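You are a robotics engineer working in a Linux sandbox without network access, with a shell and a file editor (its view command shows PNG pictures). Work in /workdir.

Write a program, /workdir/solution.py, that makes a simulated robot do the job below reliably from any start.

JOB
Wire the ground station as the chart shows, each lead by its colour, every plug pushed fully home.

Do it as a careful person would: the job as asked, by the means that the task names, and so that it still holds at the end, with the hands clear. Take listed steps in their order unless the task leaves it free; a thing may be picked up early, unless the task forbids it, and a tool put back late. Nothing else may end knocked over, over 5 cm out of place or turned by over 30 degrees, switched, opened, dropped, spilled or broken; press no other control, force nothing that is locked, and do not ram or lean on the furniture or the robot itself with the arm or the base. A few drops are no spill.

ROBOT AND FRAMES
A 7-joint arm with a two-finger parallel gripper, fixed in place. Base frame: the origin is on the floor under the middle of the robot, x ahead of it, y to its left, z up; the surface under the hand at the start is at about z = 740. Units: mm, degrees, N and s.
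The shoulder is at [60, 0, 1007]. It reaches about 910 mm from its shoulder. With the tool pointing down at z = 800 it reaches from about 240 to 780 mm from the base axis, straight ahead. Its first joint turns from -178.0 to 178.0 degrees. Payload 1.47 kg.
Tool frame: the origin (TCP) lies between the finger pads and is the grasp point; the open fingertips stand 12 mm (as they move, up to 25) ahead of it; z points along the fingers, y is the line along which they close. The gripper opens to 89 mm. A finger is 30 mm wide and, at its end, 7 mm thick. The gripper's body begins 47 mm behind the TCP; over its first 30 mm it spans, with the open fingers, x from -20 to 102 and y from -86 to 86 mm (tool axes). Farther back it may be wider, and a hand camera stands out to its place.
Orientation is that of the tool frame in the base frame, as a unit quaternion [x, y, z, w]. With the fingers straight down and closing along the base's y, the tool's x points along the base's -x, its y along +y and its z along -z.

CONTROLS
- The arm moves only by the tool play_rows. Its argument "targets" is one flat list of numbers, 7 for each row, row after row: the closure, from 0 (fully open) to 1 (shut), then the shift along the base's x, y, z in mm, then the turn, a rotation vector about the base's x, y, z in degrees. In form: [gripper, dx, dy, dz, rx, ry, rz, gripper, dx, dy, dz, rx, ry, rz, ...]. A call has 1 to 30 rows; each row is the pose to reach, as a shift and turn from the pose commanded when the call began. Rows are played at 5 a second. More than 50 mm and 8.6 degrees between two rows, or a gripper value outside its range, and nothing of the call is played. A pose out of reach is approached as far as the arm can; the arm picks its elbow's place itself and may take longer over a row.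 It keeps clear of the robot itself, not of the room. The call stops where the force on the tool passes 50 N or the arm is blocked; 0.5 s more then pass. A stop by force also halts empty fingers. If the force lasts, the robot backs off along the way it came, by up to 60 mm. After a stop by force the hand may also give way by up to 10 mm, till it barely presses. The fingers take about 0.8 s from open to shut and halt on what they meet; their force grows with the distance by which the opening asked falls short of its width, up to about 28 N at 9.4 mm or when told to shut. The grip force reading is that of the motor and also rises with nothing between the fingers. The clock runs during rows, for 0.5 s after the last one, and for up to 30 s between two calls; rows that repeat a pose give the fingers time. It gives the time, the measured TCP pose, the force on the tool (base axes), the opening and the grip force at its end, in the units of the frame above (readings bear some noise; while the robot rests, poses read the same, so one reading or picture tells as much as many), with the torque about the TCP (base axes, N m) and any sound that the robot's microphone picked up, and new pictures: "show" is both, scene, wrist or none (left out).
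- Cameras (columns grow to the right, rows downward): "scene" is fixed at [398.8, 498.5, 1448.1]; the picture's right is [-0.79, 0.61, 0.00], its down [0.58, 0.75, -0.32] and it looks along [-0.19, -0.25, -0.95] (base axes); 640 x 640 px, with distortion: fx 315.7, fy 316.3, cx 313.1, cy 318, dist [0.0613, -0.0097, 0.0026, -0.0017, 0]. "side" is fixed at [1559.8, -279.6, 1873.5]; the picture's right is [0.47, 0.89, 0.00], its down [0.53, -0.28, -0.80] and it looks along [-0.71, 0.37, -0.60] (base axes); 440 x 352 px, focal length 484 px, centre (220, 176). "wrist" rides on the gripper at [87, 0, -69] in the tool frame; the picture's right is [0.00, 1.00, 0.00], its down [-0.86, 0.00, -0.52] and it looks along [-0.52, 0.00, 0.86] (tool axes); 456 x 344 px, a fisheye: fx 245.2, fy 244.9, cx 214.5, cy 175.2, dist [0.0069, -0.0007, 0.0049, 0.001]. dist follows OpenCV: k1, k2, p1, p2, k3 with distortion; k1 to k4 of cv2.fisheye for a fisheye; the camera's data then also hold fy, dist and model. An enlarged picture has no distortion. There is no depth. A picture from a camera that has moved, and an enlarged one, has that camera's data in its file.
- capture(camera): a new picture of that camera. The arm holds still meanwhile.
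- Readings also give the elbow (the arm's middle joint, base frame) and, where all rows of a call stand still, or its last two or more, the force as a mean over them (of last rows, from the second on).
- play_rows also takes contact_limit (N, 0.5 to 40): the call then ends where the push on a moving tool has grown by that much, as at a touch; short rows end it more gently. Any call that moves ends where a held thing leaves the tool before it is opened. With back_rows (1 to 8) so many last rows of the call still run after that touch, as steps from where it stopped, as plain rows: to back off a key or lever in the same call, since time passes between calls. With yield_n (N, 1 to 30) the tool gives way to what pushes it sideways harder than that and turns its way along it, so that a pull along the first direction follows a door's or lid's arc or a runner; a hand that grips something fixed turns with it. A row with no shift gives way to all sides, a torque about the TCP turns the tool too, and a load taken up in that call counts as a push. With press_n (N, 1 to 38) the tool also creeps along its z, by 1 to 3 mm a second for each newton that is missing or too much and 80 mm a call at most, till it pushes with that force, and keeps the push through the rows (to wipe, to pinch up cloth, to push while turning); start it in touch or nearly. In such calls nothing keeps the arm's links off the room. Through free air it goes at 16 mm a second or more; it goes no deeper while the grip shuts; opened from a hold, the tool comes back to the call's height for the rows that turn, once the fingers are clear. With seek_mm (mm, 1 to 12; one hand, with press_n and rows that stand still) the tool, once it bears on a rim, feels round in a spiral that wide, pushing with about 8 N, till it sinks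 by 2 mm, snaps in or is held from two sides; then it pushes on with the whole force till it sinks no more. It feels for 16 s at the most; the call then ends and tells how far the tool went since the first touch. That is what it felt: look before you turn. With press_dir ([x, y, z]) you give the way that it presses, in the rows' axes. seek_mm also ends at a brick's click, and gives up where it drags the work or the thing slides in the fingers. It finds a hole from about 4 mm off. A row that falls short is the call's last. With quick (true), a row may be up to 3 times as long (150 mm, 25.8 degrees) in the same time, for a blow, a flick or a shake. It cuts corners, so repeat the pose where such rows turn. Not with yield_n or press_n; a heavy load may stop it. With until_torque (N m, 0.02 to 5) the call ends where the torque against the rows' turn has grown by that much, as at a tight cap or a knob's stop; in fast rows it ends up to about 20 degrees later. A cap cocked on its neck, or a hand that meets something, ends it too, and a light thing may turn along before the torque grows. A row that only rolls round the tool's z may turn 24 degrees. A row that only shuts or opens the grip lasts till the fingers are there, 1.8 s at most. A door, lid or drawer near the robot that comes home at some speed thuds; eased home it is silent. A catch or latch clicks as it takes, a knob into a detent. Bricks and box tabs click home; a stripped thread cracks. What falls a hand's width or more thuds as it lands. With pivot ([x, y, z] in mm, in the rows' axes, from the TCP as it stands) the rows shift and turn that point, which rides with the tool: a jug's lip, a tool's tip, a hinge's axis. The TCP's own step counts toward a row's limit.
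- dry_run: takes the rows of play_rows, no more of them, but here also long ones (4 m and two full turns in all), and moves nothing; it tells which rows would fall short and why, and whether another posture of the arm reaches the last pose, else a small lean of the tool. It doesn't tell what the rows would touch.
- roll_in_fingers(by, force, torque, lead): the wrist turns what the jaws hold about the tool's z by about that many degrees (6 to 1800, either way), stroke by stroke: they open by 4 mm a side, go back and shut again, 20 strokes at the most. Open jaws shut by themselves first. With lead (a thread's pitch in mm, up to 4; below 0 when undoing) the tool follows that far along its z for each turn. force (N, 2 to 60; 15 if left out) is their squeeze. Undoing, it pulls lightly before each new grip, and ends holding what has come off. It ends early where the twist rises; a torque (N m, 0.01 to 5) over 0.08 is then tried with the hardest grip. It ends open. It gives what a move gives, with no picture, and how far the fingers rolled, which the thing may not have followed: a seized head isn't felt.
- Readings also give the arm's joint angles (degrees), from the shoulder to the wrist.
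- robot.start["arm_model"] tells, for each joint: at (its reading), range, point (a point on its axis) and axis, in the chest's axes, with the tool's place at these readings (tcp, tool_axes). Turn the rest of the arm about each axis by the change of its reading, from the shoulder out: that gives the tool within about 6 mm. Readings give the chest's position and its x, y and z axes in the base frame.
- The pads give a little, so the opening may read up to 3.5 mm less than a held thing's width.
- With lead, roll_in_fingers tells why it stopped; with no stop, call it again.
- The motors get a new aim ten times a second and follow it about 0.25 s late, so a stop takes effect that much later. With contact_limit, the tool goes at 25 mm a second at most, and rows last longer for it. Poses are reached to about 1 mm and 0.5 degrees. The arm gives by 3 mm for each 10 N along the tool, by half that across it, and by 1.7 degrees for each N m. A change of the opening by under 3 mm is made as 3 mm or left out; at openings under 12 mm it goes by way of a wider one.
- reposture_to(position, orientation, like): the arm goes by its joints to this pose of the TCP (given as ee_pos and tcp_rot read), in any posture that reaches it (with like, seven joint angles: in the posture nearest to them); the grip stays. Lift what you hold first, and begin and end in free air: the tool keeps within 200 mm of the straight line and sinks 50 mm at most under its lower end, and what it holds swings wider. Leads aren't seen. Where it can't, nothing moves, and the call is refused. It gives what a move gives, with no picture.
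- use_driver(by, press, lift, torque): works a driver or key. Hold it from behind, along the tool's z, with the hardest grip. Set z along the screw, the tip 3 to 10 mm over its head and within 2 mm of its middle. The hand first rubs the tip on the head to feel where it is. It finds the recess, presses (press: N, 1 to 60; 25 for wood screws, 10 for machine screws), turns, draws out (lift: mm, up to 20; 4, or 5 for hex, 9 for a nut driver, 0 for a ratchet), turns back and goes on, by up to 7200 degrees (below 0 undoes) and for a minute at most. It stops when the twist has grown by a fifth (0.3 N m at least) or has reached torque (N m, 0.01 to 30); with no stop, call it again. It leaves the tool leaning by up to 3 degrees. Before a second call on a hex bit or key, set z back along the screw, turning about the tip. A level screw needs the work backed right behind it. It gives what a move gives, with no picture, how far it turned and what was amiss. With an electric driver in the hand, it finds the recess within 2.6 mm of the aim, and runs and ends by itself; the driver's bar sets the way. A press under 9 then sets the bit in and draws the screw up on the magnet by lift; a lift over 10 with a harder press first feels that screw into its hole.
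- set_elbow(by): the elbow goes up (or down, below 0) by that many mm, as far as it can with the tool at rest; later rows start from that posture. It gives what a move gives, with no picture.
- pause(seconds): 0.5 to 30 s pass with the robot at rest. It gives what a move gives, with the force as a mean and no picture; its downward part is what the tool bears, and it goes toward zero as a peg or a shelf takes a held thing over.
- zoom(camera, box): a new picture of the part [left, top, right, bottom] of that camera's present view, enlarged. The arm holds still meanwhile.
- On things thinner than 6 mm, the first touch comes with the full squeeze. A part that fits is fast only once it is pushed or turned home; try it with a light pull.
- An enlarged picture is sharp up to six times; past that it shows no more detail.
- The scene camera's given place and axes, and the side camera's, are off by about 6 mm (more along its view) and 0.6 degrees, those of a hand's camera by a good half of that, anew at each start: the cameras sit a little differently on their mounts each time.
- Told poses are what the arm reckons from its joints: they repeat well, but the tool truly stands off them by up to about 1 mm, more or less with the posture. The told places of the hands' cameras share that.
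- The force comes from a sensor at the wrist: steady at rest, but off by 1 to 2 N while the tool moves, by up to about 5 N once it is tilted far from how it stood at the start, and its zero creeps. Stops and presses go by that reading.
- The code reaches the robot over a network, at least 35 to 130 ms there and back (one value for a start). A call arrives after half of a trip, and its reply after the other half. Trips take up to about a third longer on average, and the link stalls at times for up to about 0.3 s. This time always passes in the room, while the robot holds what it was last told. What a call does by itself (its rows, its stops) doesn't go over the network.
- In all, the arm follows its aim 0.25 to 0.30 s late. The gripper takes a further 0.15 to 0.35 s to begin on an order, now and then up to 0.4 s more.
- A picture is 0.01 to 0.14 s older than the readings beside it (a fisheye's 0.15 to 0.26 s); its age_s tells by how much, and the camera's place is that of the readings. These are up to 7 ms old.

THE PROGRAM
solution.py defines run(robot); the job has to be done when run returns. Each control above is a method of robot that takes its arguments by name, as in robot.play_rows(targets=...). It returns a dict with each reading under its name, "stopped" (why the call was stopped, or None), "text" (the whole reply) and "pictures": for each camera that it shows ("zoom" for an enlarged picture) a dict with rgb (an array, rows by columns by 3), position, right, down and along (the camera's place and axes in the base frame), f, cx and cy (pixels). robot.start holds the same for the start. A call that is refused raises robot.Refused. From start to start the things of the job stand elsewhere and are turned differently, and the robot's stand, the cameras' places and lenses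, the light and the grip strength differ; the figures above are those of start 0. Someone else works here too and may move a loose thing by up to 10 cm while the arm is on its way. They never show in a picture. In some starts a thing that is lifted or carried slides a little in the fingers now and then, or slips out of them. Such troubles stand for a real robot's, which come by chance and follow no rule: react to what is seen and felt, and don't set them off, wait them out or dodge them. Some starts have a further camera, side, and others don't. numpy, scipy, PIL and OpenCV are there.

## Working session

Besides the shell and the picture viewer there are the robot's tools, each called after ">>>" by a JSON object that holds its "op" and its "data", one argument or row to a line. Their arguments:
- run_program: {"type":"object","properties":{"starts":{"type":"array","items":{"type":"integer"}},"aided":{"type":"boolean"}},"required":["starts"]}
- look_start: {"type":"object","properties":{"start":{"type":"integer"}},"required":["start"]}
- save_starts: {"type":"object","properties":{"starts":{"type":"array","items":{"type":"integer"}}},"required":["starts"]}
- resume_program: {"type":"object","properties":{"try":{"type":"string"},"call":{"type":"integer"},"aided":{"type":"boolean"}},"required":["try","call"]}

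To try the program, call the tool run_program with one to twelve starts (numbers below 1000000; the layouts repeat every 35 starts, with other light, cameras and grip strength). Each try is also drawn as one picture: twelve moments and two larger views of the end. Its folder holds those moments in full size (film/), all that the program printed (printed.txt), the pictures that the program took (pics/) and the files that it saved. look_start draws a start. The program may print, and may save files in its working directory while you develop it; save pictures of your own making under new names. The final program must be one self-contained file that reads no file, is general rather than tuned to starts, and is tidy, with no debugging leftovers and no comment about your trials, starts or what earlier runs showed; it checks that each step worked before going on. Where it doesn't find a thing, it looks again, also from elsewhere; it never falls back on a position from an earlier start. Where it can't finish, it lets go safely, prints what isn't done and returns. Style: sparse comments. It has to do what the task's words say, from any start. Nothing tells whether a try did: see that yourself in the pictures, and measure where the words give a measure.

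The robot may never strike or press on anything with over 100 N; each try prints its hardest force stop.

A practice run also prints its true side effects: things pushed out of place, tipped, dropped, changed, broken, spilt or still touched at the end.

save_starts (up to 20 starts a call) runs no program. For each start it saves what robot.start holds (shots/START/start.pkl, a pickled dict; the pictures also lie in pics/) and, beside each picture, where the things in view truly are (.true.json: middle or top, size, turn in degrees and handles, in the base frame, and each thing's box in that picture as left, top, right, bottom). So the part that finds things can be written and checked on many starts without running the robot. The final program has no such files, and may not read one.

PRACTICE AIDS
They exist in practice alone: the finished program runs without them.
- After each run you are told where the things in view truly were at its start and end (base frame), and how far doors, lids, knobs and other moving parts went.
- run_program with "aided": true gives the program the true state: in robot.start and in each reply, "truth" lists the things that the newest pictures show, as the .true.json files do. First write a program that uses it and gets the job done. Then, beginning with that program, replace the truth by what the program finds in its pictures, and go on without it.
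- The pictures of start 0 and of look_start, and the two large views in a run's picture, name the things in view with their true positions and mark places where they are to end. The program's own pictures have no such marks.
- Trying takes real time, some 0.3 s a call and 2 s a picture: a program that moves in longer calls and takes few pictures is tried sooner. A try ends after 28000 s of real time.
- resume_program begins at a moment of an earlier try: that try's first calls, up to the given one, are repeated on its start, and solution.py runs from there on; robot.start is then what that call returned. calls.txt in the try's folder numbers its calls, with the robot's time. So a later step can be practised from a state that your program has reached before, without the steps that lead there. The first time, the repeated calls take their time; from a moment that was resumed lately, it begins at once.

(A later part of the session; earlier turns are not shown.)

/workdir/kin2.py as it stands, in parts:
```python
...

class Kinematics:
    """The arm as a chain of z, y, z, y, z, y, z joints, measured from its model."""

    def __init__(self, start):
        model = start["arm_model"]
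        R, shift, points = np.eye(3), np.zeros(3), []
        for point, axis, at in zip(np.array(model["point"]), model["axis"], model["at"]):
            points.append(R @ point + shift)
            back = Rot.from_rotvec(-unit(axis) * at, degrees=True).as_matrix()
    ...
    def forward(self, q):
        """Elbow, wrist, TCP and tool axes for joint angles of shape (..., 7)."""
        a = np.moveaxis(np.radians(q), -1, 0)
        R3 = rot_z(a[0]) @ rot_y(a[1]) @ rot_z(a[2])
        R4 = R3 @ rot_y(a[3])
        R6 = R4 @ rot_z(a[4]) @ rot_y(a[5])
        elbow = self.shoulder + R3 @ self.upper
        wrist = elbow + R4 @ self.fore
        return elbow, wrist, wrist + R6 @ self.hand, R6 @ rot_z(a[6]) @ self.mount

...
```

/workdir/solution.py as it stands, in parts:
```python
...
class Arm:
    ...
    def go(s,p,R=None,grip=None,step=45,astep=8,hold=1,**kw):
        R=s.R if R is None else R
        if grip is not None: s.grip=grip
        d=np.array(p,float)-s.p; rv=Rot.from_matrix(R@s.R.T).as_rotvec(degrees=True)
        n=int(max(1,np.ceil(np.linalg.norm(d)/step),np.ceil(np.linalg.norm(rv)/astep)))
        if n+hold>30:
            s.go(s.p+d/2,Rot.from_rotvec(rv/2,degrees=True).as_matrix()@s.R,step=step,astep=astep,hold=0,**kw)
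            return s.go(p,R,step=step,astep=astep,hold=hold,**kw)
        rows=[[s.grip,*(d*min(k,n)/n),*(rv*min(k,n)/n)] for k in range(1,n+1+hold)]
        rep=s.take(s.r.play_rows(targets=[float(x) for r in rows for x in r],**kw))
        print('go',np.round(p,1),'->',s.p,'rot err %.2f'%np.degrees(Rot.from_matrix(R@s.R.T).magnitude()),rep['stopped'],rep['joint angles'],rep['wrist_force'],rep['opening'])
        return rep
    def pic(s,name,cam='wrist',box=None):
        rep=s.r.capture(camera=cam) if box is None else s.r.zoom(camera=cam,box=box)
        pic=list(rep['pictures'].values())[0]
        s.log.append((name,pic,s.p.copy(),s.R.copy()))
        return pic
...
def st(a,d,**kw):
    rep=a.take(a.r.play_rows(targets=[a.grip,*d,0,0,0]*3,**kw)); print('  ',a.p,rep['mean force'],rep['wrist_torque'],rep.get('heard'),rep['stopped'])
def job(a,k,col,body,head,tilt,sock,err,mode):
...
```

View /workdir/tmp/a.png

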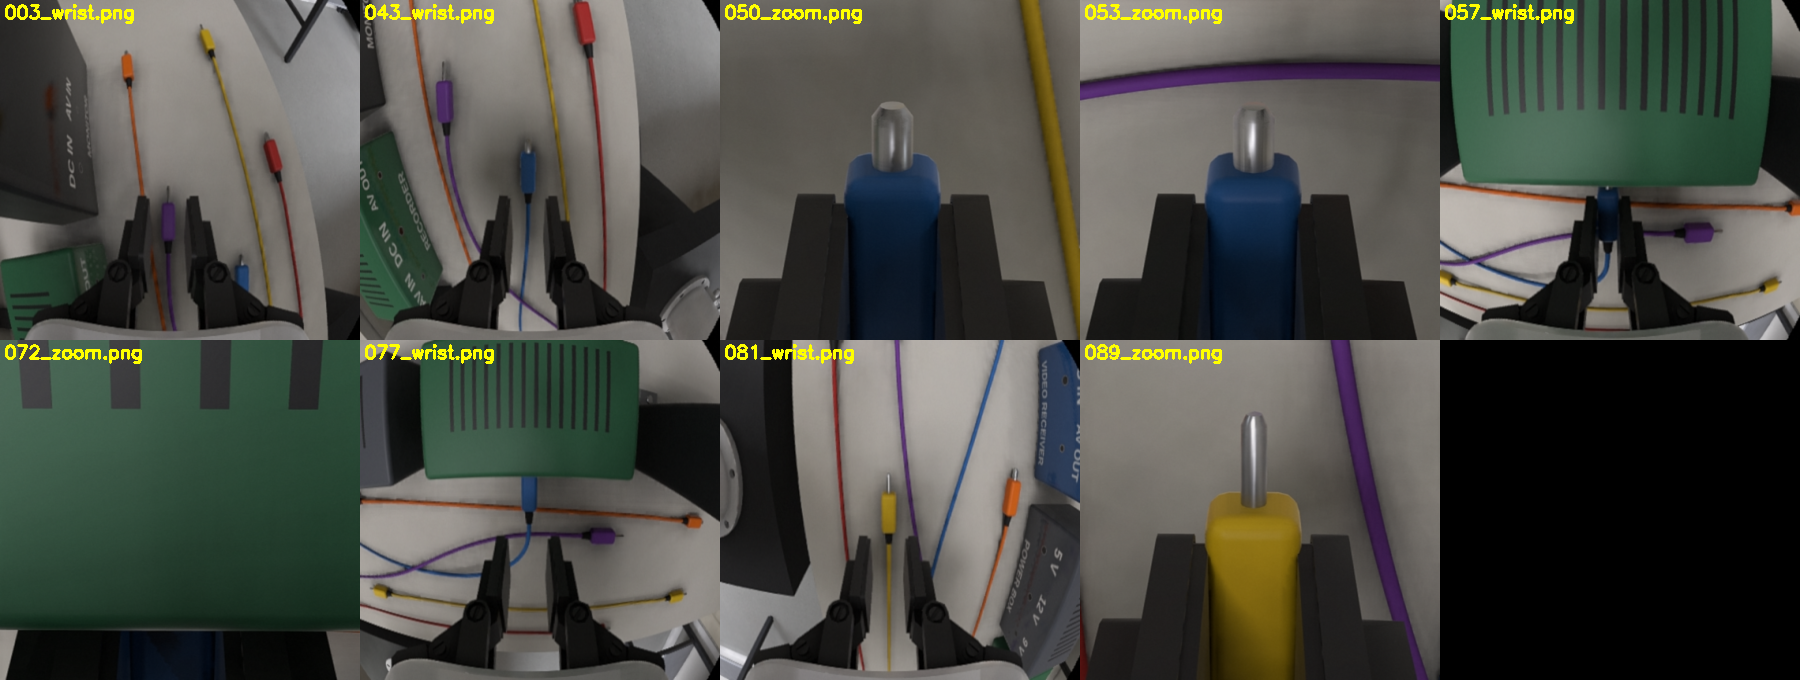

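```bash
cd /workdir; mkdir -p src; cat > src/00_head.py <<'E'
"""Wire the ground station as its chart shows.

The station's frame has x to the right along the fronts of the devices, y into them and z up
from the table; its origin lies under the power box's middle socket.
"""
import itertools
from dataclasses import dataclass

import cv2
import numpy as np
from scipy import ndimage
from scipy.optimize import least_squares, linear_sum_assignment, minimize
from scipy.spatial.transform import Rotation as Rot

TABLE = 740.0
UP = np.array([0.0, 0.0, 1.0])

HUES = {"red": 0.0, "orange": 21.0, "yellow": 47.0, "blue": 214.0, "purple": 277.0}

# Sockets in the order in which the chart draws them: device, label, place along the front.
SOCKETS = [
    ("receiver", "DC IN", -180.0), ("receiver", "AV OUT", -130.0),
    ("power box", "5 V", -48.0), ("power box", "12 V", 0.0), ("power box", "9 V", 48.0),
    ("recorder", "AV IN", 124.0), ("recorder", "DC IN", 172.0), ("recorder", "AV OUT", 220.0),
    ("monitor", "DC IN", 302.0), ("monitor", "AV IN", 352.0),
]
SOCKET_HEIGHT = 40.0
DEVICES = {
    "receiver": [(-211, 0, 0), (-99, 72, 72)],
    "power box": [(-73, 0, 0), (73, 86, 82)],
    "recorder": [(99, 0, 0), (245, 76, 72)],
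    "monitor": [(271, 0, 0), (433, 46, 182)],
}
ANTENNAS = [(-220, 38, 70), (-152, 82, 155)]
CHART_AND_WALL = [[(-255, 118, 0), (255, 400, 200)], [(-255, 155, 200), (255, 400, 400)],
                  [(-2000, 290, 0), (2000, 400, 2000)]]
CHART_FOOT, CHART_LEAN = np.array([0.0, 124.0, 88.0]), 20.0

PLUG_HALF = np.array([15.0, 6.5, 6.5])
SLEEVE = 10.0
LEAD_LENGTH = 440.0

FULL_OPENING = 88.8
READY_OPENING = 20.0


class Trouble(Exception):
    """A step didn't work."""


def unit(v):
    v = np.asarray(v, float)
    return v / np.linalg.norm(v)


def wrap(degrees):
    return (degrees + 180.0) % 360.0 - 180.0


def turn(axis, degrees):
    return Rot.from_rotvec(unit(axis) * degrees, degrees=True).as_matrix()


def level(heading):
    return np.array([np.cos(np.radians(heading)), np.sin(np.radians(heading)), 0.0])


def heading_of(v):
    return np.degrees(np.arctan2(v[..., 1], v[..., 0]))


def tool_axes(heading, tilt=0.0, roll=0.0):
    """Fingers down with the camera toward the heading, then leaning back by tilt and to the right by roll."""
    return Rot.from_euler("ZXY", [heading, 180 + roll, tilt], degrees=True).as_matrix()


def rot_y(a):
    c, s, o = np.cos(a), np.sin(a), np.zeros_like(a)
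    return np.stack([c, o, s, o, o + 1, o, -s, o, c], -1).reshape(np.shape(a) + (3, 3))


def rot_z(a):
    c, s, o = np.cos(a), np.sin(a), np.zeros_like(a)
    return np.stack([c, -s, o, s, c, o, o, o, o + 1], -1).reshape(np.shape(a) + (3, 3))


def corners(low, high):
    return np.array(list(itertools.product(*zip(low, high))), float)


def is_av(socket):
    return SOCKETS[socket][1].startswith("AV")


def pin_length(socket):
    return 14.0 if is_av(socket) else 10.0


def socket_name(socket):
    return " ".join(SOCKETS[socket][:2])


E
cat > src/10_view.py <<'E'
class View:
    """A picture with its camera. fix corrects the camera's mount: a shift and a turn in its own axes."""

    def __init__(self, picture, fix=np.zeros(6)):
        self.picture, self.rgb = picture, picture["rgb"]
        u, _, v = np.linalg.svd(np.array([picture[k] for k in ("right", "down", "along")], float))
        self.place = np.array(picture["position"], float) + fix[:3] @ u @ v
        self.axes = Rot.from_rotvec(fix[3:], degrees=True).as_matrix() @ u @ v
        self.focal = np.array([picture["f"], picture.get("fy", picture["f"])])
        self.centre = np.array([picture["cx"], picture["cy"]])
        self.model, self.dist = picture.get("model"), picture.get("dist")

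    def project(self, points):
        return self.pixels((np.asarray(points, float) - self.place) @ self.axes.T)

    def pixels(self, seen):
        k = self.dist
        if self.model == "fisheye":
            r = np.maximum(np.hypot(seen[..., 0], seen[..., 1]), 1e-9)
            a = np.arctan2(r, seen[..., 2])
            xy = seen[..., :2] * (a * np.polyval([*k[3::-1], 1], a * a) / r)[..., None]
        else:
            xy = np.clip(seen[..., :2] / np.maximum(seen[..., 2:], 1e-3), -1.8, 1.8)
            if self.model:
                x, y = xy[..., 0], xy[..., 1]
                r2 = x * x + y * y
                gain = np.polyval([k[4], k[1], k[0], 1], r2)
                xy = np.stack([x * gain + 2 * k[2] * x * y + k[3] * (r2 + 2 * x * x),
                               y * gain + k[2] * (r2 + 2 * y * y) + 2 * k[3] * x * y], -1)
        return xy * self.focal + self.centre

    def sample(self, image, points):
        """The image's values at a 2-D array of points; zero where they are out of the picture."""
        uv = self.project(points).astype(np.float32)
        return cv2.remap(image, uv[..., 0], uv[..., 1], cv2.INTER_LINEAR)


def sheet(origin, across, down, columns, rows):
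    """Points of a flat grid, rows by columns."""
    return (np.asarray(origin, float) + np.multiply.outer(np.asarray(rows, float), down)[:, None]
            + np.multiply.outer(np.asarray(columns, float), across)[None])


def white_of(rgb):
    """The colour of the picture's bright, plain surfaces."""
    px = rgb[::3, ::3].reshape(-1, 3).astype(np.float32) + 1
    top = px.max(1)
    plain = (px.min(1) > 0.55 * top) & (top < 253)
    if plain.sum() < 50:
        return np.full(3, top.max(), np.float32)
    px = px[plain]
    return np.median(px[px.sum(1) >= np.median(px.sum(1))], 0)


def balanced(rgb, white=None):
    return cv2.GaussianBlur(rgb.astype(np.float32), (0, 0), 0.6) / (white_of(rgb) if white is None else white)


def ramp(x, low, high):
    return np.clip((x - low) / (high - low), 0, 1)


class Station:
    """Where the row of devices stands, and which of its sockets hold a plug."""

    def __init__(self, x, y, facing):
        self.origin, self.facing = np.array([x, y, TABLE]), facing
        self.axes = np.column_stack([level(facing - 90), level(facing), UP])
        self.inward = self.axes[:, 1]
        self.filled = set()

    def local(self, points):
        return (points - self.origin) @ self.axes

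    def base(self, points):
        return np.asarray(points, float) @ self.axes.T + self.origin

    def socket(self, index):
        return self.base([SOCKETS[index][2], 0.0, SOCKET_HEIGHT])

    def plug_box(self, index):
        x = SOCKETS[index][2]
        return [(x - 7, -42, SOCKET_HEIGHT - 7), (x + 7, 0, SOCKET_HEIGHT + 7)]

    def boxes(self):
        return np.array([*DEVICES.values(), ANTENNAS, *CHART_AND_WALL, *map(self.plug_box, self.filled)], float)

    def distance(self, points):
        """From each point to the nearest part of the station; below zero inside it."""
        p, best = self.local(points).astype(np.float32), np.inf
        for low, high in self.boxes().astype(np.float32):
            out = np.maximum(low - p, p - high)
            best = np.minimum(best, np.linalg.norm(np.maximum(out, 0), axis=-1) + np.minimum(out.max(-1), 0))
        return best

    def hides(self, eye, points, margin=4.0):
        """Whether the station stands between the eye and each point."""
        start = self.local(eye)
        way = self.local(points) - start + 1e-6
        hidden = np.zeros(way.shape[:-1], bool)
        for low, high in self.boxes():
            a, b = (low - margin - start) / way, (high + margin - start) / way
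            enter, leave = np.minimum(a, b).max(-1), np.maximum(a, b).min(-1)
            hidden |= (enter < leave) & (enter < 1) & (leave > 0)
        return hidden


E
python3 - <<'E'
s=open('/workdir/kin2.py').read()
s=s[s.index('class Kinematics'):]
open('/workdir/src/20_kin.py','w').write(s+'\n\n')
E
cat > src/30_arm.py <<'E'
def finger_tip(opening):
    """How far the fingertips stand ahead of the TCP."""
    return np.sqrt(55.0 ** 2 - (opening / 2 - 9.0) ** 2) - 30.0


def hand_points(opening):
    """Points on the outside of the hand and its camera, in the tool frame."""
    gap, tip = opening / 2, finger_tip(opening)
    side = [(x, gap + y, tip - z) for x in (-15, 0, 15) for y, z in ((0, 0), (7, 0), (7, 12), (7, 25), (7, 40))]
    side += [(x, gap + y, tip - z) for x in (-8, 8)
             for y, z in ((14, 10), (14, 25), (18, 45), (29, 54), (40, 62), (51, 70), (47, 84))]
    side += [(x * a, y * b, z) for x, y, z in ((22, 52, -47), (27, 53, -72), (31, 52, -98), (34, 50, -124), (37, 47, -150))
             for a, b in ((-1, 0), (1, 0), (-1, 0.5), (1, 0.5), (-0.8, 1), (0.8, 1), (0, 1))]
    side += [(38 * np.cos(a), 38 * np.sin(a), -180) for a in np.linspace(0, np.pi, 5)] + [(0, 53, -165)]
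    side += [(x, 14, z) for x, z in ((-56, -84), (-56, -102), (-56, -121), (97, -67), (109, -88), (87, -101), (74, -80))]
    side = np.array(side, float)
    return np.vstack([side, side * [1, -1, 1]])


def segment_distance(points, a, b):
    t = np.clip((points - a) @ (b - a) / ((b - a) @ (b - a)), 0, 1)
    return np.linalg.norm(points - a - t[..., None] * (b - a), axis=-1)


class Planner:
    """Chooses postures, and ways between them, that keep off the station, the table and the robot itself."""

    MAST = np.array([[-80.0, 190.0, 700.0], [-95.0, 180.0, 1900.0]])

    def __init__(self, start):
        self.kin, self.station = Kinematics(start), None
        self.hand = hand_points(READY_OPENING)
        self.column = np.array([self.kin.shoulder * [1, 1, 0], self.kin.shoulder])

    def gaps(self, q):
        """Free room in mm: round the hand, round the links, and between the arm and the robot's own body."""
        elbow, wrist, tcp, R = self.kin.forward(q)
        hand = tcp[..., None, :] + self.hand[::2] @ np.swapaxes(R, -1, -2)
        neck = tcp - 235 * R[..., 2]
        links = np.stack([neck, wrist, 0.7 * wrist + 0.3 * elbow, 0.35 * wrist + 0.65 * elbow, elbow], -2)
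        hand_gap, link_gap = hand[..., 2].min(-1) - TABLE, links[..., 2].min(-1) - TABLE - 65
        if self.station:
            hand_gap = np.minimum(hand_gap, self.station.distance(hand).min(-1))
            link_gap = np.minimum(link_gap, self.station.distance(links).min(-1) - 62)
        upper = (elbow + self.kin.shoulder)[..., None, :] / 2
        own = np.minimum.reduce([
            segment_distance(hand, *self.column).min(-1) - 70,
            segment_distance(links[..., :2, :], *self.column).min(-1) - 125,
            segment_distance(np.concatenate([links, upper], -2), *self.MAST).min(-1) - 105])
        return hand_gap, link_gap, own

    def strain(self, q):
        """How awkward postures are, by their joints alone."""
        spare = np.minimum(q - self.kin.limits[:, 0], self.kin.limits[:, 1] - q)
        spare[..., 3] = np.minimum(1.7 * (self.kin.limits[3, 1] - q[..., 3]), q[..., 3] - 30)
        low_elbow = np.maximum(self.kin.shoulder[2] + 250 - self.kin.forward(q)[0][..., 2], 0)
        low_elbow *= ramp(q[..., 3], 60, 130) + 0.3
        return (6 * (ramp(spare, 25, 0) ** 2).sum(-1) + (low_elbow / 90) ** 2
                + (q[..., 2] / 110) ** 2 + (q[..., 4] / 170) ** 2)

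    def postures(self, p, R, count=24):
        """Good postures for a pose with their costs, the best first."""
        q = self.kin.postures(p, R)
        cost = self.strain(q)
        keep = spread(q, cost, 2 * count)
        q, cost = q[keep], cost[keep]
        _, links, own = self.gaps(q)
        cost = cost + 4 * ramp(own, 35, 0) ** 2 + 3 * ramp(links, 30, 0) ** 2 + 99 * ((own < 0) | (links < 0))
        order = np.argsort(cost)[:count]
        order = order[cost[order] < 12]
        return q[order], cost[order]

    def way_cost(self, a, b, load=None):
        """Cost of straight moves of the joints from postures a to postures b; infinite where they won't do."""
        a, b = np.broadcast_arrays(a, b)
        steps = int(np.clip(np.abs(b - a).max(initial=0) / 9, 7, 22))
        t = np.linspace(0, 1, steps)[:, None]
        q = a[:, None] + t * (b - a)[:, None]
        _, _, tcp, R = self.kin.forward(q)
        stray = np.linalg.norm(tcp - tcp[:, :1] - t * (tcp[:, -1:] - tcp[:, :1]), axis=-1).max(1)
        sink = np.minimum(tcp[:, 0, 2], tcp[:, -1, 2]) - tcp[..., 2].min(1)
        ok = (stray < 185) & (sink < 45)
        if load:
            ok &= load.allows(tcp, R) & (stray < 90)
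        for gap, margin in zip(self.gaps(q[ok]), (25, 15, 10)):
            need = np.minimum(margin, gap[:, :1] - 2 + 150 * t[:, 0]), gap[:, -1:] - 2 + 150 * (1 - t[:, 0])
            stray[ok] += np.where((gap >= np.minimum(*need)).all(1), 0, np.inf)
        return np.where(ok, stray / 100 + np.linalg.norm((b - a) * [1, 1, 1, 1, 0.7, 0.7, 0.5], axis=1) / 120, np.inf)

    def routes(self, q, goals, costs, load=None):
        """Lists of postures that lead from q to one of the goals, the best first."""
        direct = costs + self.way_cost(q[None], goals, load)
        for i in np.argsort(direct)[:5]:
            if direct[i] < costs.min() + 5:
                yield [goals[i]]
        goals, costs = goals[:12], costs[:12]
        _, _, (p0, p1), (R0, R1) = self.kin.forward(np.array([q, goals[0]]))
        swing = wrap(heading_of(R1[:, 1]) - heading_of(R0[:, 1]))
        vias = []
        for share, rise, whole in itertools.product((0.15, 0.5, 0.85), (0, 1), (0,) if load else (0, 1)):
            p = p0 + share * (p1 - p0)
            p[2] = p[2] + 60 * rise + 15 if load else max(p[2], TABLE + 260) + 130 * rise
            p[:2] *= max(1, 380 / np.hypot(*p[:2]))
            heading = heading_of(R0[:, 1]) + 90 + share * (swing - 360 * whole * np.sign(swing))
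            lean = np.degrees(np.arcsin(R0[2, 0])) if load else 0
            vias.append(self.postures(p, tool_axes(heading, lean), 10)[0])
        vias = np.vstack(vias)
        first = self.way_cost(q[None], vias, load)
        near = np.argsort(first)[:25]
        near = near[np.isfinite(first[near])]
        total = np.array([first[v] + costs + self.way_cost(vias[v][None], goals, load) for v in near]).reshape(-1, len(goals))
        for i in np.argsort(total.min(1))[:6]:
            if np.isfinite(total[i].min()):
                yield [vias[near[i]], goals[total[i].argmin()]]
        last = self.way_cost(vias, goals[:1], load)
        far = np.argsort(last)[:25]
        for v in near:
            across = last[far] + self.way_cost(vias[v][None], vias[far], load)
            if np.isfinite(across.min()):
                yield [vias[v], vias[far[across.argmin()]], goals[0]]


def spread(q, cost, count):
    """The cheapest postures that differ from one another."""
    free, chosen = cost < 12, []
    while free.any() and len(chosen) < count:
        chosen.append(np.flatnonzero(free)[cost[free].argmin()])
        free &= np.abs(q - q[chosen[-1]]).max(1) > 12
    return np.array(chosen, int)


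class Arm:
    """The robot's controls, in absolute poses."""

    def __init__(self, robot):
        self.robot, self.planner = robot, Planner(robot.start)
        self.closure, self.fix, self.sounds = 0.0, np.zeros(6), ""
        self.note(robot.start)
        self.lens = View(robot.start["pictures"]["wrist"])
        self.eye = (self.lens.place - self.p) @ self.R
        self.eye_axes = self.lens.axes @ self.R

    def note(self, reply):
        self.p = np.array(reply["ee_pos"], float)
        self.R = Rot.from_quat(reply["tcp_rot"]).as_matrix()
        self.q = np.array(reply["joint angles"], float)
        self.opening, self.stopped = reply["opening"], reply["stopped"]
        self.force = np.array(reply.get("mean force", reply["wrist_force"]), float)
        self.sounds += str(reply.get("heard", ""))

    def rows(self, p, R, step, rest):
        shift, spin = np.asarray(p, float) - self.p, Rot.from_matrix(R @ self.R.T).as_rotvec(degrees=True)
        n = int(np.clip(np.ceil(max(np.linalg.norm(shift) / step, np.linalg.norm(spin) / 6)), 1, 30 - rest))
        return [float(x) for k in range(1, n + rest + 1)
                for x in (self.closure, *(shift * min(k, n) / n), *(spin * min(k, n) / n))]

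    def line(self, p, R=None, step=20.0, rest=1, **options):
        """A straight move. Tells whether it ran to its end."""
        self.note(self.robot.play_rows(targets=self.rows(p, self.R if R is None else R, step, rest), **options))
        return not self.stopped and np.linalg.norm(self.p - p) < 3

    def reaches(self, p, R=None):
        reply = self.robot.dry_run(targets=self.rows(p, self.R if R is None else R, 20.0, 0))
        return "fall short" not in reply["text"]

    def grip(self, opening, rest=2):
        self.closure = float(1 - opening / FULL_OPENING)
        self.line(self.p, rest=rest)

    def travel(self, p, R, goals=None, load=None):
        """Go through free air to a pose, in a posture of the planner's choice."""
        goals, costs = self.planner.postures(p, R) if goals is None else goals
        for _ in range(3 if len(goals) else 0):
            start = self.q
            for route in itertools.islice(self.planner.routes(start, goals, costs, load), 14):
                poses = [self.planner.kin.forward(q)[2:] for q in route[:-1]] + [(p, R)]
                if all(self.reposture(*pose, q) for pose, q in zip(poses, route)):
                    return
                if np.abs(self.q - start).max() > 2:
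                    break
            else:
                break
        raise Trouble("no way to the pose")

    def reposture(self, p, R, like):
        try:
            self.note(self.robot.reposture_to(position=[float(x) for x in p], like=like.tolist(),
                                              orientation=Rot.from_matrix(R).as_quat().tolist()))
        except self.robot.Refused:
            return False
        if self.stopped:
            raise Trouble("the arm was stopped on its way")
        return np.linalg.norm(self.p - p) < 5

    def pixels(self, points, p, R):
        """Where the hand's camera would see points with the tool at a pose."""
        return self.lens.pixels(((points - p) @ R - self.eye) @ self.eye_axes.T)

    def aim(self, points, eye, heading=None):
        """Bring the hand's camera to eye, turned so that it sees the points clear of the fingers."""
        options = []
        width = self.lens.rgb.shape[1]
        for angles in itertools.product(range(0, 360, 15), range(-60, 61, 10), range(-30, 31, 15)):
            R = tool_axes(*angles)
            p = eye - R @ self.eye
            u, v = self.pixels(points, p, R).T
            if u.min() > 12 and u.max() < width - 30 and v.min() > 10 and v.max() < 190:
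                off = 0 if heading is None else wrap(angles[0] - heading)
                options.append(((off / 25) ** 2 + (angles[1] / 45) ** 2 + (angles[2] / 25) ** 2, p, R))
        ranked = []
        for cost, p, R in sorted(options, key=lambda o: o[0])[:60]:
            hand = p + self.planner.hand @ R.T
            if hand[:, 2].min() > TABLE + 55 and (not self.planner.station or self.planner.station.distance(hand).min() > 30):
                goals, costs = self.planner.postures(p, R, 12)
                if len(goals):
                    ranked.append((cost + (costs + np.linalg.norm(goals - self.q, axis=1) / 130).min(), p, R))
        for _, p, R in sorted(ranked, key=lambda o: o[0])[:4]:
            try:
                return self.travel(p, R)
            except Trouble:
                continue
        raise Trouble("no place to look from")

    def look(self, points=None):
        """A picture from the hand's camera, enlarged round the points if there are any."""
        if points is None:
            return View(self.robot.capture(camera="wrist")["pictures"]["wrist"], self.fix)
        uv, size = self.pixels(points, self.p, self.R), np.array(self.lens.rgb.shape[1::-1])
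        half = np.maximum((uv.max(0) - uv.min(0)) / 2, 38)
        middle = np.clip((uv.max(0) + uv.min(0)) / 2, 38, size - 38)
        box = [*np.maximum(middle - half, 0), *np.minimum(middle + half, size)]
        return View(self.robot.zoom(camera="wrist", box=[int(x) for x in box])["pictures"]["zoom"], self.fix)


E
cat > src/40_station.py <<'E'
def spot_station(views):
    """A rough place of the station, from its blue receiver and green recorder; None if they don't show."""
    step, reach = 6.0, np.arange(-900, 900, 6.0)
    grid = sheet([0, 0, TABLE + 70], [1, 0, 0], [0, 1, 0], reach, reach)
    blue, green = np.zeros((2, *grid.shape[:2]), np.float32)
    for view in views:
        r, g, b = balanced(view.rgb).transpose(2, 0, 1)
        top = np.maximum.reduce([r, g, b]) + 0.05
        blue += view.sample(ramp((b - np.maximum(1.3 * r, g)) / top, 0.12, 0.22), grid)
        green += view.sample(ramp((g - np.maximum(r, b)) / top, 0.08, 0.18), grid)
    kernel = sheet([0, 0, TABLE], [step, 0, 0], [0, step, 0], np.arange(-44, 45), np.arange(-44, 45))
    best, found = 0.35, None
    for facing in range(0, 360, 2):
        around, score = Station(0, 0, facing).local(kernel)[..., :2], grid @ level(facing) > 200
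        for image, device in ((blue, "receiver"), (green, "recorder")):
            low, high = np.array(DEVICES[device])[:, :2]
            inside = ((around > low) & (around < high)).all(-1).astype(np.float32)
            score = score * np.sqrt(np.abs(cv2.filter2D(image, -1, inside / inside.sum(), borderType=cv2.BORDER_CONSTANT)))
        if score.max() > best:
            best, found = score.max(), Station(*grid.reshape(-1, 3)[score.argmax(), :2], facing)
    return found


def ring_response(grey, radius, scale):
    """How much a thin bright ring stands out, all the way round, at each pixel."""
    half = int((radius + 2.5) * scale)
    y, x = np.mgrid[-half:half + 1, -half:half + 1] / scale
    r, angle = np.hypot(x, y), np.arctan2(y, x)
    parts = []
    for a in np.arange(8) * np.pi / 4:
        sector = np.maximum(np.cos(angle - a) - 0.8, 0)
        bands = [sector * np.exp(-0.5 * ((r - radius - d) / 0.3) ** 2) for d in (0, -1.0, 1.1)]
        ring, inner, outer = (cv2.filter2D(grey, -1, (b / b.sum()).astype(np.float32)) for b in bands)
        parts.append((ring - np.maximum(inner, outer) + 0.25 * (ring - inner)) / (ring + 10))
    return np.sort(parts, 0)[:5].mean(0)


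def find_rings(view, station, sockets, slack):
    """Pixels of the rings of one device's sockets, sought within slack of where they are thought to be."""
    scale, xs = 5, np.array([SOCKETS[s][2] for s in sockets])
    pad = int(slack) + 14
    grid = station.base(sheet([xs[0], 0, SOCKET_HEIGHT], [1 / scale, 0, 0], [0, 0, -1 / scale],
                              np.arange(-pad * scale, (xs[-1] - xs[0] + pad) * scale), np.arange(-pad * scale, pad * scale)))
    grey = view.sample(cv2.GaussianBlur(view.rgb.astype(np.float32).mean(2), (0, 0), 0.5), grid)
    maps = {av: ring_response(grey, 2.25 if av else 3.25, scale) for av in set(map(is_av, sockets))}
    loose = {av: ndimage.maximum_filter(np.sqrt(np.maximum(m, 0)), 13) for av, m in maps.items()}
    shifts = np.arange(-int(slack * scale), int(slack * scale) + 1)
    best = (-1.0,)
    for stretch in np.linspace(-slack, slack, 7) / 250 + 1:
        columns = np.round(((xs - xs.mean()) * stretch + xs.mean() - xs[0] + pad) * scale).astype(int)
        score = sum(loose[is_av(s)][np.ix_(shifts + pad * scale, shifts + c)] for s, c in zip(sockets, columns))
        score = ndimage.uniform_filter(score, 5)
        row, column = np.unravel_index(score.argmax(), score.shape)
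        best = max(best, (score.max(), shifts[row] + pad * scale, tuple(columns + shifts[column])))
    found = {}
    for s, column in zip(sockets, best[2]):
        window = np.s_[best[1] - 10:best[1] + 11, column - 10:column + 11]
        response = maps[is_av(s)][window]
        if response.max() > 0.03:
            weight = np.maximum(response - 0.6 * response.max(), 0)
            found[s] = view.project((grid[window] * weight[..., None]).sum((0, 1)) / weight.sum())
    return found


def fit_station(sightings, rough):
    """The station's place and the camera's mount that best explain the rings, with each ring's miss in mm."""
    def misses(x):
        station, out = Station(*x[:3]), []
        for picture, rings in sightings:
            view = View(picture, x[3:])
            for s, uv in rings.items():
                depth = (station.socket(s) - view.place) @ view.axes[2]
                out.append((view.project(station.socket(s)) - uv) / view.focal * depth)
        return np.array(out).reshape(-1, 2)

    guess = np.r_[rough.origin[:2], rough.facing, np.zeros(6)]
    doubt = np.array([40, 40, 5, 3, 3, 3, 0.4, 0.4, 0.4])
    x = guess
    for loss in ("soft_l1", "cauchy"):
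        x = least_squares(lambda x: np.r_[misses(x).ravel() / 0.5, (x - guess) / doubt], x, loss=loss, f_scale=2.0).x
    return Station(*x[:3]), x[3:], np.linalg.norm(misses(x), axis=1)


def read_chart(view, station):
    """The lead's colour for each socket, from the lines that hang under the chart's terminals; None if unclear."""
    slope = np.array([0, np.sin(np.radians(CHART_LEAN)), np.cos(np.radians(CHART_LEAN))])
    grid = station.base(sheet(CHART_FOOT, [0.5, 0, 0], slope, np.arange(-470, 470), np.arange(60, 170)))
    image = cv2.blur(view.sample(view.rgb.astype(np.float32), grid), (1, 3))
    paper = cv2.blur(cv2.morphologyEx(image, cv2.MORPH_CLOSE, np.ones((1, 25))), (25, 1)) + 1
    ink = np.clip(image / paper, 0, 1)
    bright = paper.min(2) > 0.6 * np.percentile(paper.min(2), 85)
    names, votes = list(HUES), {}
    for row, lit in zip(ink, bright):
        runs, count = ndimage.label((np.ptp(row, axis=1) > 0.13) & lit)
        if count == len(SOCKETS):
            colours = np.array([row[runs == k + 1].mean(0) for k in range(count)], np.float32)
            off = np.abs(wrap(cv2.cvtColor(colours[None], cv2.COLOR_RGB2HSV)[0, :, :1] - np.repeat([*HUES.values()], 2)))
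            lines, slots = linear_sum_assignment(off ** 2)
            if off[lines, slots].max() < 25:
                reading = tuple(names[k // 2] for k in slots)
                votes[reading] = votes.get(reading, 0) + 1
    reading = max(votes, key=votes.get, default=None)
    if reading is None or votes[reading] < max(4, 0.7 * sum(votes.values())):
        return None
    pairs = {name: [s for s, colour in enumerate(reading) if colour == name] for name in names}
    return pairs if all(is_av(a) == is_av(b) for a, b in pairs.values()) else None


def locate_station(arm):
    views = [View(picture) for picture in arm.robot.start["pictures"].values()]
    bearing = heading_of(arm.p)
    for swing in (0, 45, -45, 90, -90, None):
        station = spot_station(views)
        if station or swing is None:
            break
        spot = 450 * level(bearing + swing)
        arm.aim(np.array([spot + TABLE * UP]), 0.8 * spot + (TABLE + 520) * UP)
        views.append(arm.look())
    if not station:
        raise Trouble("the ground station wasn't found")
    return station


def measure_station(arm, station):
    """Sight all sockets from several sides, which also calibrates the hand's camera."""
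    groups = {name: [s for s, socket in enumerate(SOCKETS) if socket[0] == name] for name in DEVICES}
    shots = []
    stands = [(-150, 90, "receiver", "power box"), (-60, 0, "receiver", "power box", "recorder"),
              (130, -90, "power box", "recorder"), (250, -90, "recorder", "monitor"), (260, 150, "recorder", "monitor"),
              (-100, 180, "receiver", "power box"), (300, 0, "recorder", "monitor"), (80, 90, "power box", "recorder")]
    for count, (x, heading, *devices) in enumerate(stands, 1):
        frames = [station.base(corners((SOCKETS[groups[d][0]][2] - 22, 0, 18), (SOCKETS[groups[d][-1]][2] + 22, 0, 62)))
                  for d in devices]
        arm.planner.station = station
        try:
            arm.aim(np.vstack(frames), station.base([x, -165, 195]), station.facing + heading)
        except Trouble:
            continue
        shots += [(arm.look(frame).picture, groups[d]) for d, frame in zip(devices, frames)]
        if count < 5:
            continue
        fitted, fix = station, np.zeros(6)
        for slack in (22, 4):
            sightings = [(picture, find_rings(View(picture, fix), fitted, group, slack)) for picture, group in shots]
            fitted, fix, misses = fit_station(sightings, station)
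        seen = np.array([s for _, rings in sightings for s in rings])[misses < 1.5]
        trace("rings", len(misses), len(seen), np.round(np.median(misses), 2), fitted.origin.round(1), round(fitted.facing, 2), fix.round(2))
        if len(seen) >= 18 and len(set(seen)) == len(SOCKETS):
            arm.planner.station, arm.fix = fitted, fix
            return fitted
    raise Trouble("the sockets weren't found")


def study_chart(arm, station):
    terminals = station.base(corners((-225, 150, 165), (225, 178, 240)))
    for eye in ([0, -130, 400], [50, -90, 440], [-40, -160, 340]):
        try:
            arm.aim(terminals, station.base(eye))
        except Trouble:
            continue
        pairs = read_chart(arm.look(terminals), station)
        if pairs:
            return pairs
    raise Trouble("the chart couldn't be read")


E
cat > debug.py <<'E'


import pickle as _pk, time as _time, traceback as _tb
_LOG = []
_ARM = [None]
def trace(*a):
    print('   .', *a)
def keep(tag, **kw):
    _LOG.append((tag, kw))
class _Spy:
    def __init__(s, r): s._r = r; s.start = r.start; s.Refused = r.Refused; s.n = 0; s.clock = 0
    def __getattr__(s, name):
        f = getattr(s._r, name)
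        def call(**kw):
            try: rep = f(**kw)
            except s._r.Refused as e:
                print('      refused', name, str(e)[:80], np.round(kw.get('position', [])), np.round(kw.get('like', []))); raise
            s.n += 1; s.clock = rep.get('clock', s.clock)
            if name == 'reposture_to': print('      #%d %.0fs rp' % (s.n, s.clock), rep['ee_pos'], np.round(rep['joint angles']).astype(int), 'dq %.0f' % np.abs(np.array(rep['joint angles']) - kw['like']).max(), rep['stopped'] or '', rep.get('heard', ''))
            if name == 'play_rows': print('      #%d %.0fs rows' % (s.n, s.clock), rep['ee_pos'], rep.get('mean force', rep['wrist_force']), rep['opening'], (rep['stopped'] or '')[:60], rep.get('heard', ''), rep.get('the tool went since the first touch', ''))
            if name == 'dry_run' and 'short' in rep['text']: print('      dry', rep['text'][:120])
            if name in ('capture', 'zoom'):
                a = _ARM[0]
                keep('pic', n=s.n, pic=list(rep['pictures'].values())[0], p=a.p, R=a.R, fix=a.fix, opening=a.opening, truth=rep.get('truth'),
                     station=a.planner.station and (*a.planner.station.origin[:2], a.planner.station.facing, set(a.planner.station.filled)))
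            return rep
        return call
_init = Arm.__init__
def _spy_init(self, robot):
    _ARM[0] = self; _init(self, robot)
Arm.__init__ = _spy_init
_run = run
def run(robot):
    t = _time.time(); c = _time.process_time()
    np.set_printoptions(precision=2, suppress=True, linewidth=200)
    spy = _Spy(robot)
    try: _run(spy)
    finally:
        _pk.dump(_LOG, open('log.pkl', 'wb'))
        print('real %.0f s, cpu %.0f s, sim %.0f s' % (_time.time() - t, _time.process_time() - c, spy.clock))
E
cat > exp1.py <<'E'
def run(robot):
    arm = Arm(robot)
    arm.grip(READY_OPENING)
    rough = locate_station(arm); trace('rough', rough.origin, rough.facing)
    station = measure_station(arm, rough)
    trace(study_chart(arm, station))
    for x in (-150, 290):
        arm.aim(station.base(corners((x-200, -240, 0), (x+200, -10, 0))), station.base([x, -130, 340]))
        arm.look()
E
cat src/[0-4]*.py exp1.py debug.py > solution.py; python3 -c "
exec(open('solution.py').read())
print(tool_axes(0,0).round(2)); print(tool_axes(90,30).round(2)); print(tool_axes(0,0,20).round(2), finger_tip(88.8), finger_tip(20), finger_tip(13),finger_tip(0))
"
```

```text
[[ 1.  0.  0.]
 [ 0. -1. -0.]
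 [ 0.  0. -1.]]
[[ 0.    1.    0.  ]
 [ 0.87 -0.    0.5 ]
 [ 0.5   0.   -0.87]]
[[ 1.    0.    0.  ]
 [ 0.   -0.94  0.34]
 [ 0.   -0.34 -0.94]] 12.093229859444143 24.99090833947008 24.943152439589774 24.258639865002145
```

>>> {"op": "run_program", "data": {
  "starts": [4,0,18]
}}

```text
start 4: the program ran to its end; ended at 39 s after 23 calls; force stops 0; side effects: none; picture: runs/009_start4/film.png
truly, at the start (base frame, mm): red lead middle [240.0, -141.0, 743.0]; red plug middle [239.0, 102.0, 746.0], turned 0.0 degrees; red plug middle [241.0, -383.0, 746.0], turned -180.0 degrees; yellow lead middle [280.0, -283.0, 743.0]; yellow plug middle [283.0, -38.0, 746.0], turned -1.0 degrees; yellow plug middle [276.0, -528.0, 746.0], turned 179.0 degrees; blue lead middle [368.0, -54.0, 743.0]; blue plug middle [413.0, 184.0, 746.0], turned -13.0 degrees; blue plug middle [311.0, -290.0, 746.0], turned 167.0 degrees; orange lead middle [397.0, -271.0, 743.0]; orange plug middle [409.0, -29.0, 746.0], turned -3.0 degrees; orange plug middle [385.0, -514.0, 746.0], turned 177.0 degrees; purple lead middle [338.0, -127.0, 744.0]; purple plug middle [293.0, 108.0, 746.0], turned -4.0 degrees; purple plug middle [370.0, -361.0, 746.0], turned 166.0 degrees
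truly, at the end (base frame, mm): red lead middle [240.0, -141.0, 743.0]; red plug middle [239.0, 102.0, 746.0], turned 0.0 degrees; red plug middle [241.0, -383.0, 746.0], turned -180.0 degrees; yellow lead middle [280.0, -283.0, 743.0]; yellow plug middle [283.0, -38.0, 746.0], turned -1.0 degrees; yellow plug middle [276.0, -528.0, 746.0], turned 179.0 degrees; blue lead middle [368.0, -54.0, 743.0]; blue plug middle [413.0, 184.0, 746.0], turned -13.0 degrees; blue plug middle [311.0, -290.0, 746.0], turned 167.0 degrees; orange lead middle [397.0, -271.0, 743.0]; orange plug middle [409.0, -29.0, 746.0], turned -3.0 degrees; orange plug middle [385.0, -514.0, 746.0], turned 177.0 degrees; purple lead middle [338.0, -127.0, 744.0]; purple plug middle [293.0, 108.0, 746.0], turned -4.0 degrees; purple plug middle [370.0, -361.0, 746.0], turned 166.0 degrees
      #1 2s rows [468.1, -78.2, 1071.0] [0.0, 0.0, 0.01] 19.6   
   . rough [ 438. -114.  740.] 0
      #2 9s rp [350.8, -41.5, 918.2] [  13  -51   -9  172  -43   47 -102] dq 1  
      #5 11s rp [379.1, -81.9, 917.7] [  13  -52  -37  171  -54   33 -144] dq 0  
      #9 17s rp [379.0, -215.2, 917.8] [-10 -27 -34 155  20  32 107] dq 1  
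      #12 19s rp [370.0, -313.2, 917.9] [-17 -13 -37 144  38  35  62] dq 1  
      #15 21s rp [378.7, -373.5, 899.1] [-20   3 -34 130  29  40 104] dq 6  
   . rings 29 29 0.24 [ 439.1 -110.4  740. ] -0.02 [-0.15  2.21 -0.2   0.02 -0.14  0.14]
      #18 30s rp [419.3, -109.3, 1123.3] [ -2 -44 -15 138  -3  56 166] dq 1  
   . {'red': [0, 3], 'orange': [4, 8], 'yellow': [1, 5], 'blue': [2, 6], 'purple': [7, 9]}
      #20 37s rp [382.6, 40.0, 996.7] [  66  -34  -48  130  -21   84 -151] dq 1  
      #22 39s rp [235.2, -401.1, 996.5] [-25 -14 -43 124   0  62 -67] dq 0  
real 41 s, cpu 9 s, sim 39 s

start 0: the program ran to its end; ended at 33 s after 23 calls; force stops 0; side effects: none; picture: runs/009_start0/film.png
truly, at the start (base frame, mm): red lead middle [265.0, 430.0, 743.0]; red plug middle [23.0, 415.0, 746.0], turned 94.0 degrees; red plug middle [507.0, 450.0, 747.0], turned -83.0 degrees; yellow lead middle [339.0, 290.0, 743.0]; yellow plug middle [94.0, 307.0, 746.0], turned 86.0 degrees; yellow plug middle [583.0, 273.0, 746.0], turned -94.0 degrees; blue lead middle [259.0, 346.0, 743.0]; blue plug middle [17.0, 338.0, 746.0], turned 92.0 degrees; blue plug middle [502.0, 354.0, 746.0], turned -88.0 degrees; orange lead middle [493.0, 418.0, 743.0]; orange plug middle [250.0, 415.0, 746.0], turned 93.0 degrees; orange plug middle [735.0, 412.0, 746.0], turned -92.0 degrees; purple lead middle [359.0, 443.0, 743.0]; purple plug middle [114.0, 450.0, 746.0], turned 89.0 degrees; purple plug middle [603.0, 438.0, 746.0], turned -85.0 degrees
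truly, at the end (base frame, mm): red lead middle [265.0, 430.0, 743.0]; red plug middle [23.0, 415.0, 746.0], turned 94.0 degrees; red plug middle [507.0, 450.0, 747.0], turned -83.0 degrees; yellow lead middle [339.0, 290.0, 743.0]; yellow plug middle [94.0, 307.0, 746.0], turned 86.0 degrees; yellow plug middle [583.0, 273.0, 746.0], turned -94.0 degrees; blue lead middle [259.0, 346.0, 743.0]; blue plug middle [17.0, 338.0, 746.0], turned 92.0 degrees; blue plug middle [502.0, 354.0, 746.0], turned -88.0 degrees; orange lead middle [493.0, 418.0, 743.0]; orange plug middle [250.0, 415.0, 746.0], turned 93.0 degrees; orange plug middle [735.0, 412.0, 746.0], turned -92.0 degrees; purple lead middle [359.0, 443.0, 743.0]; purple plug middle [114.0, 450.0, 746.0], turned 89.0 degrees; purple plug middle [603.0, 438.0, 746.0], turned -85.0 degrees
      #1 2s rows [102.5, 347.6, 1029.5] [0.05, 0.09, -0.17] 20.3   
   . rough [324. 492. 740.] 90
      #2 5s rp [252.0, 404.7, 917.8] [  58  -14    7  151  -30   17 -133] dq 1  
      #5 9s rp [293.0, 324.1, 827.4] [ 23  19   4 165 -48 -53 -24] dq 1  
      #9 13s rp [426.0, 433.8, 918.1] [ -4  20  50 116  18  38 104] dq 2  
      #12 14s rp [523.2, 425.2, 919.3] [  6  27  34 103  23  40  75] dq 1  
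      #15 17s rp [584.4, 433.4, 898.9] [ 24  38  16  81   9  51 120] dq 0  
   . rings 29 29 0.33 [308.2 489.6 740. ] 90.01 [-2.18 -0.35  2.93 -0.05 -0.1  -0.03]
      #18 26s rp [308.4, 469.6, 1122.8] [-11 -18  57 109  41  62 125] dq 1  
   . {'red': [0, 3], 'orange': [4, 8], 'yellow': [1, 5], 'blue': [2, 6], 'purple': [7, 9]}
      #20 30s rp [158.1, 285.7, 996.5] [ 57 -44   9 151  12  64 -30] dq 1  
      #22 33s rp [596.6, 286.7, 996.4] [ 26  23  -1  83  10  70 -69] dq 1  
real 34 s, cpu 9 s, sim 33 s

start 18: the program ran to its end; ended at 33 s after 24 calls; force stops 0; side effects: none; picture: runs/009_start18/film.png
truly, at the start (base frame, mm): red lead middle [167.0, 392.0, 743.0]; red plug middle [-75.0, 413.0, 746.0], turned 85.0 degrees; red plug middle [409.0, 371.0, 746.0], turned -95.0 degrees; yellow lead middle [358.0, 445.0, 743.0]; yellow plug middle [114.0, 434.0, 746.0], turned 93.0 degrees; yellow plug middle [603.0, 457.0, 746.0], turned -87.0 degrees; blue lead middle [70.0, 506.0, 743.0]; blue plug middle [-169.0, 464.0, 746.0], turned 97.0 degrees; blue plug middle [309.0, 542.0, 746.0], turned -81.0 degrees; orange lead middle [233.0, 413.0, 743.0]; orange plug middle [-9.0, 425.0, 746.0], turned 87.0 degrees; orange plug middle [476.0, 401.0, 746.0], turned -93.0 degrees; purple lead middle [176.0, 506.0, 744.0]; purple plug middle [-68.0, 497.0, 746.0], turned 99.0 degrees; purple plug middle [421.0, 510.0, 746.0], turned -88.0 degrees
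truly, at the end (base frame, mm): red lead middle [167.0, 392.0, 743.0]; red plug middle [-75.0, 413.0, 746.0], turned 85.0 degrees; red plug middle [409.0, 371.0, 746.0], turned -95.0 degrees; yellow lead middle [358.0, 445.0, 743.0]; yellow plug middle [114.0, 434.0, 746.0], turned 93.0 degrees; yellow plug middle [603.0, 457.0, 746.0], turned -87.0 degrees; blue lead middle [70.0, 506.0, 743.0]; blue plug middle [-169.0, 464.0, 746.0], turned 97.0 degrees; blue plug middle [309.0, 542.0, 746.0], turned -81.0 degrees; orange lead middle [233.0, 413.0, 743.0]; orange plug middle [-9.0, 425.0, 746.0], turned 87.0 degrees; orange plug middle [476.0, 401.0, 746.0], turned -93.0 degrees; purple lead middle [176.0, 506.0, 744.0]; purple plug middle [-68.0, 497.0, 746.0], turned 99.0 degrees; purple plug middle [421.0, 510.0, 746.0], turned -88.0 degrees
      #1 2s rows [125.5, 501.2, 1020.7] [0.03, 0.04, -0.03] 19.5   
   . rough [162. 594. 740.] 90
      #2 5s rp [89.3, 506.2, 917.5] [  86    0    6  132  -42   33 -100] dq 7  
      #5 8s rp [131.3, 426.6, 828.0] [ 81  18   3 166   6 -56 -20] dq 3  
      #9 11s rp [263.9, 534.9, 918.4] [ 50  11  16 121  34  29 113] dq 1  
      #12 13s rp [360.8, 526.3, 918.0] [ 47  16  10 115  40  29  80] dq 1  
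      #15 15s rp [450.2, 535.0, 918.3] [ 47  24   6 105  21  25 140] dq 1  
   . rings 29 29 0.44 [160.4 588.3 740. ] 90.2 [ 0.01  1.96 -2.91 -0.08  0.18  0.16]
      #18 25s rp [406.7, 540.3, 1000.0] [ 82  44 -46  59  30  88 147] dq 2  
      #19 27s rp [160.3, 568.4, 1142.2] [ 48  -9  28 113  21  37 155] dq 0  
   . {'red': [0, 3], 'orange': [4, 8], 'yellow': [1, 5], 'blue': [2, 6], 'purple': [7, 9]}
      #21 31s rp [11.2, 384.7, 996.8] [108 -25  -9 138  -6  57  12] dq 4  
      #23 33s rp [451.9, 385.7, 996.3] [ 66  10 -26 102  14  63 -55] dq 2  
real 38 s, cpu 9 s, sim 33 s
```

```bash
cd /workdir; for d in $(ls -d runs/* | tail -3); do echo $d; cut -c1-200 $d/printed.txt; done
```

```text
runs/009_start0
      #1 2s rows [102.5, 347.6, 1029.5] [0.05, 0.09, -0.17] 20.3   
   . rough [324. 492. 740.] 90
      #2 5s rp [252.0, 404.7, 917.8] [  58  -14    7  151  -30   17 -133] dq 1  
      #5 9s rp [293.0, 324.1, 827.4] [ 23  19   4 165 -48 -53 -24] dq 1  
      #9 13s rp [426.0, 433.8, 918.1] [ -4  20  50 116  18  38 104] dq 2  
      #12 14s rp [523.2, 425.2, 919.3] [  6  27  34 103  23  40  75] dq 1  
      #15 17s rp [584.4, 433.4, 898.9] [ 24  38  16  81   9  51 120] dq 0  
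   . rings 29 29 0.33 [308.2 489.6 740. ] 90.01 [-2.18 -0.35  2.93 -0.05 -0.1  -0.03]
      #18 26s rp [308.4, 469.6, 1122.8] [-11 -18  57 109  41  62 125] dq 1  
   . {'red': [0, 3], 'orange': [4, 8], 'yellow': [1, 5], 'blue': [2, 6], 'purple': [7, 9]}
      #20 30s rp [158.1, 285.7, 996.5] [ 57 -44   9 151  12  64 -30] dq 1  
      #22 33s rp [596.6, 286.7, 996.4] [ 26  23  -1  83  10  70 -69] dq 1  
real 34 s, cpu 9 s, sim 33 s
runs/009_start18
      #1 2s rows [125.5, 501.2, 1020.7] [0.03, 0.04, -0.03] 19.5   
   . rough [162. 594. 740.] 90
      #2 5s rp [89.3, 506.2, 917.5] [  86    0    6  132  -42   33 -100] dq 7  
      #5 8s rp [131.3, 426.6, 828.0] [ 81  18   3 166   6 -56 -20] dq 3  
      #9 11s rp [263.9, 534.9, 918.4] [ 50  11  16 121  34  29 113] dq 1  
      #12 13s rp [360.8, 526.3, 918.0] [ 47  16  10 115  40  29  80] dq 1  
      #15 15s rp [450.2, 535.0, 918.3] [ 47  24   6 105  21  25 140] dq 1  
   . rings 29 29 0.44 [160.4 588.3 740. ] 90.2 [ 0.01  1.96 -2.91 -0.08  0.18  0.16]
      #18 25s rp [406.7, 540.3, 1000.0] [ 82  44 -46  59  30  88 147] dq 2  
      #19 27s rp [160.3, 568.4, 1142.2] [ 48  -9  28 113  21  37 155] dq 0  
   . {'red': [0, 3], 'orange': [4, 8], 'yellow': [1, 5], 'blue': [2, 6], 'purple': [7, 9]}
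      #21 31s rp [11.2, 384.7, 996.8] [108 -25  -9 138  -6  57  12] dq 4  
      #23 33s rp [451.9, 385.7, 996.3] [ 66  10 -26 102  14  63 -55] dq 2  
real 38 s, cpu 9 s, sim 33 s
runs/009_start4
      #1 2s rows [468.1, -78.2, 1071.0] [0.0, 0.0, 0.01] 19.6   
   . rough [ 438. -114.  740.] 0
      #2 9s rp [350.8, -41.5, 918.2] [  13  -51   -9  172  -43   47 -102] dq 1  
      #5 11s rp [379.1, -81.9, 917.7] [  13  -52  -37  171  -54   33 -144] dq 0  
      #9 17s rp [379.0, -215.2, 917.8] [-10 -27 -34 155  20  32 107] dq 1  
      #12 19s rp [370.0, -313.2, 917.9] [-17 -13 -37 144  38  35  62] dq 1  
      #15 21s rp [378.7, -373.5, 899.1] [-20   3 -34 130  29  40 104] dq 6  
   . rings 29 29 0.24 [ 439.1 -110.4  740. ] -0.02 [-0.15  2.21 -0.2   0.02 -0.14  0.14]
      #18 30s rp [419.3, -109.3, 1123.3] [ -2 -44 -15 138  -3  56 166] dq 1  
   . {'red': [0, 3], 'orange': [4, 8], 'yellow': [1, 5], 'blue': [2, 6], 'purple': [7, 9]}
      #20 37s rp [382.6, 40.0, 996.7] [  66  -34  -48  130  -21   84 -151] dq 1  
      #22 39s rp [235.2, -401.1, 996.5] [-25 -14 -43 124   0  62 -67] dq 0  
real 41 s, cpu 9 s, sim 39 s
```

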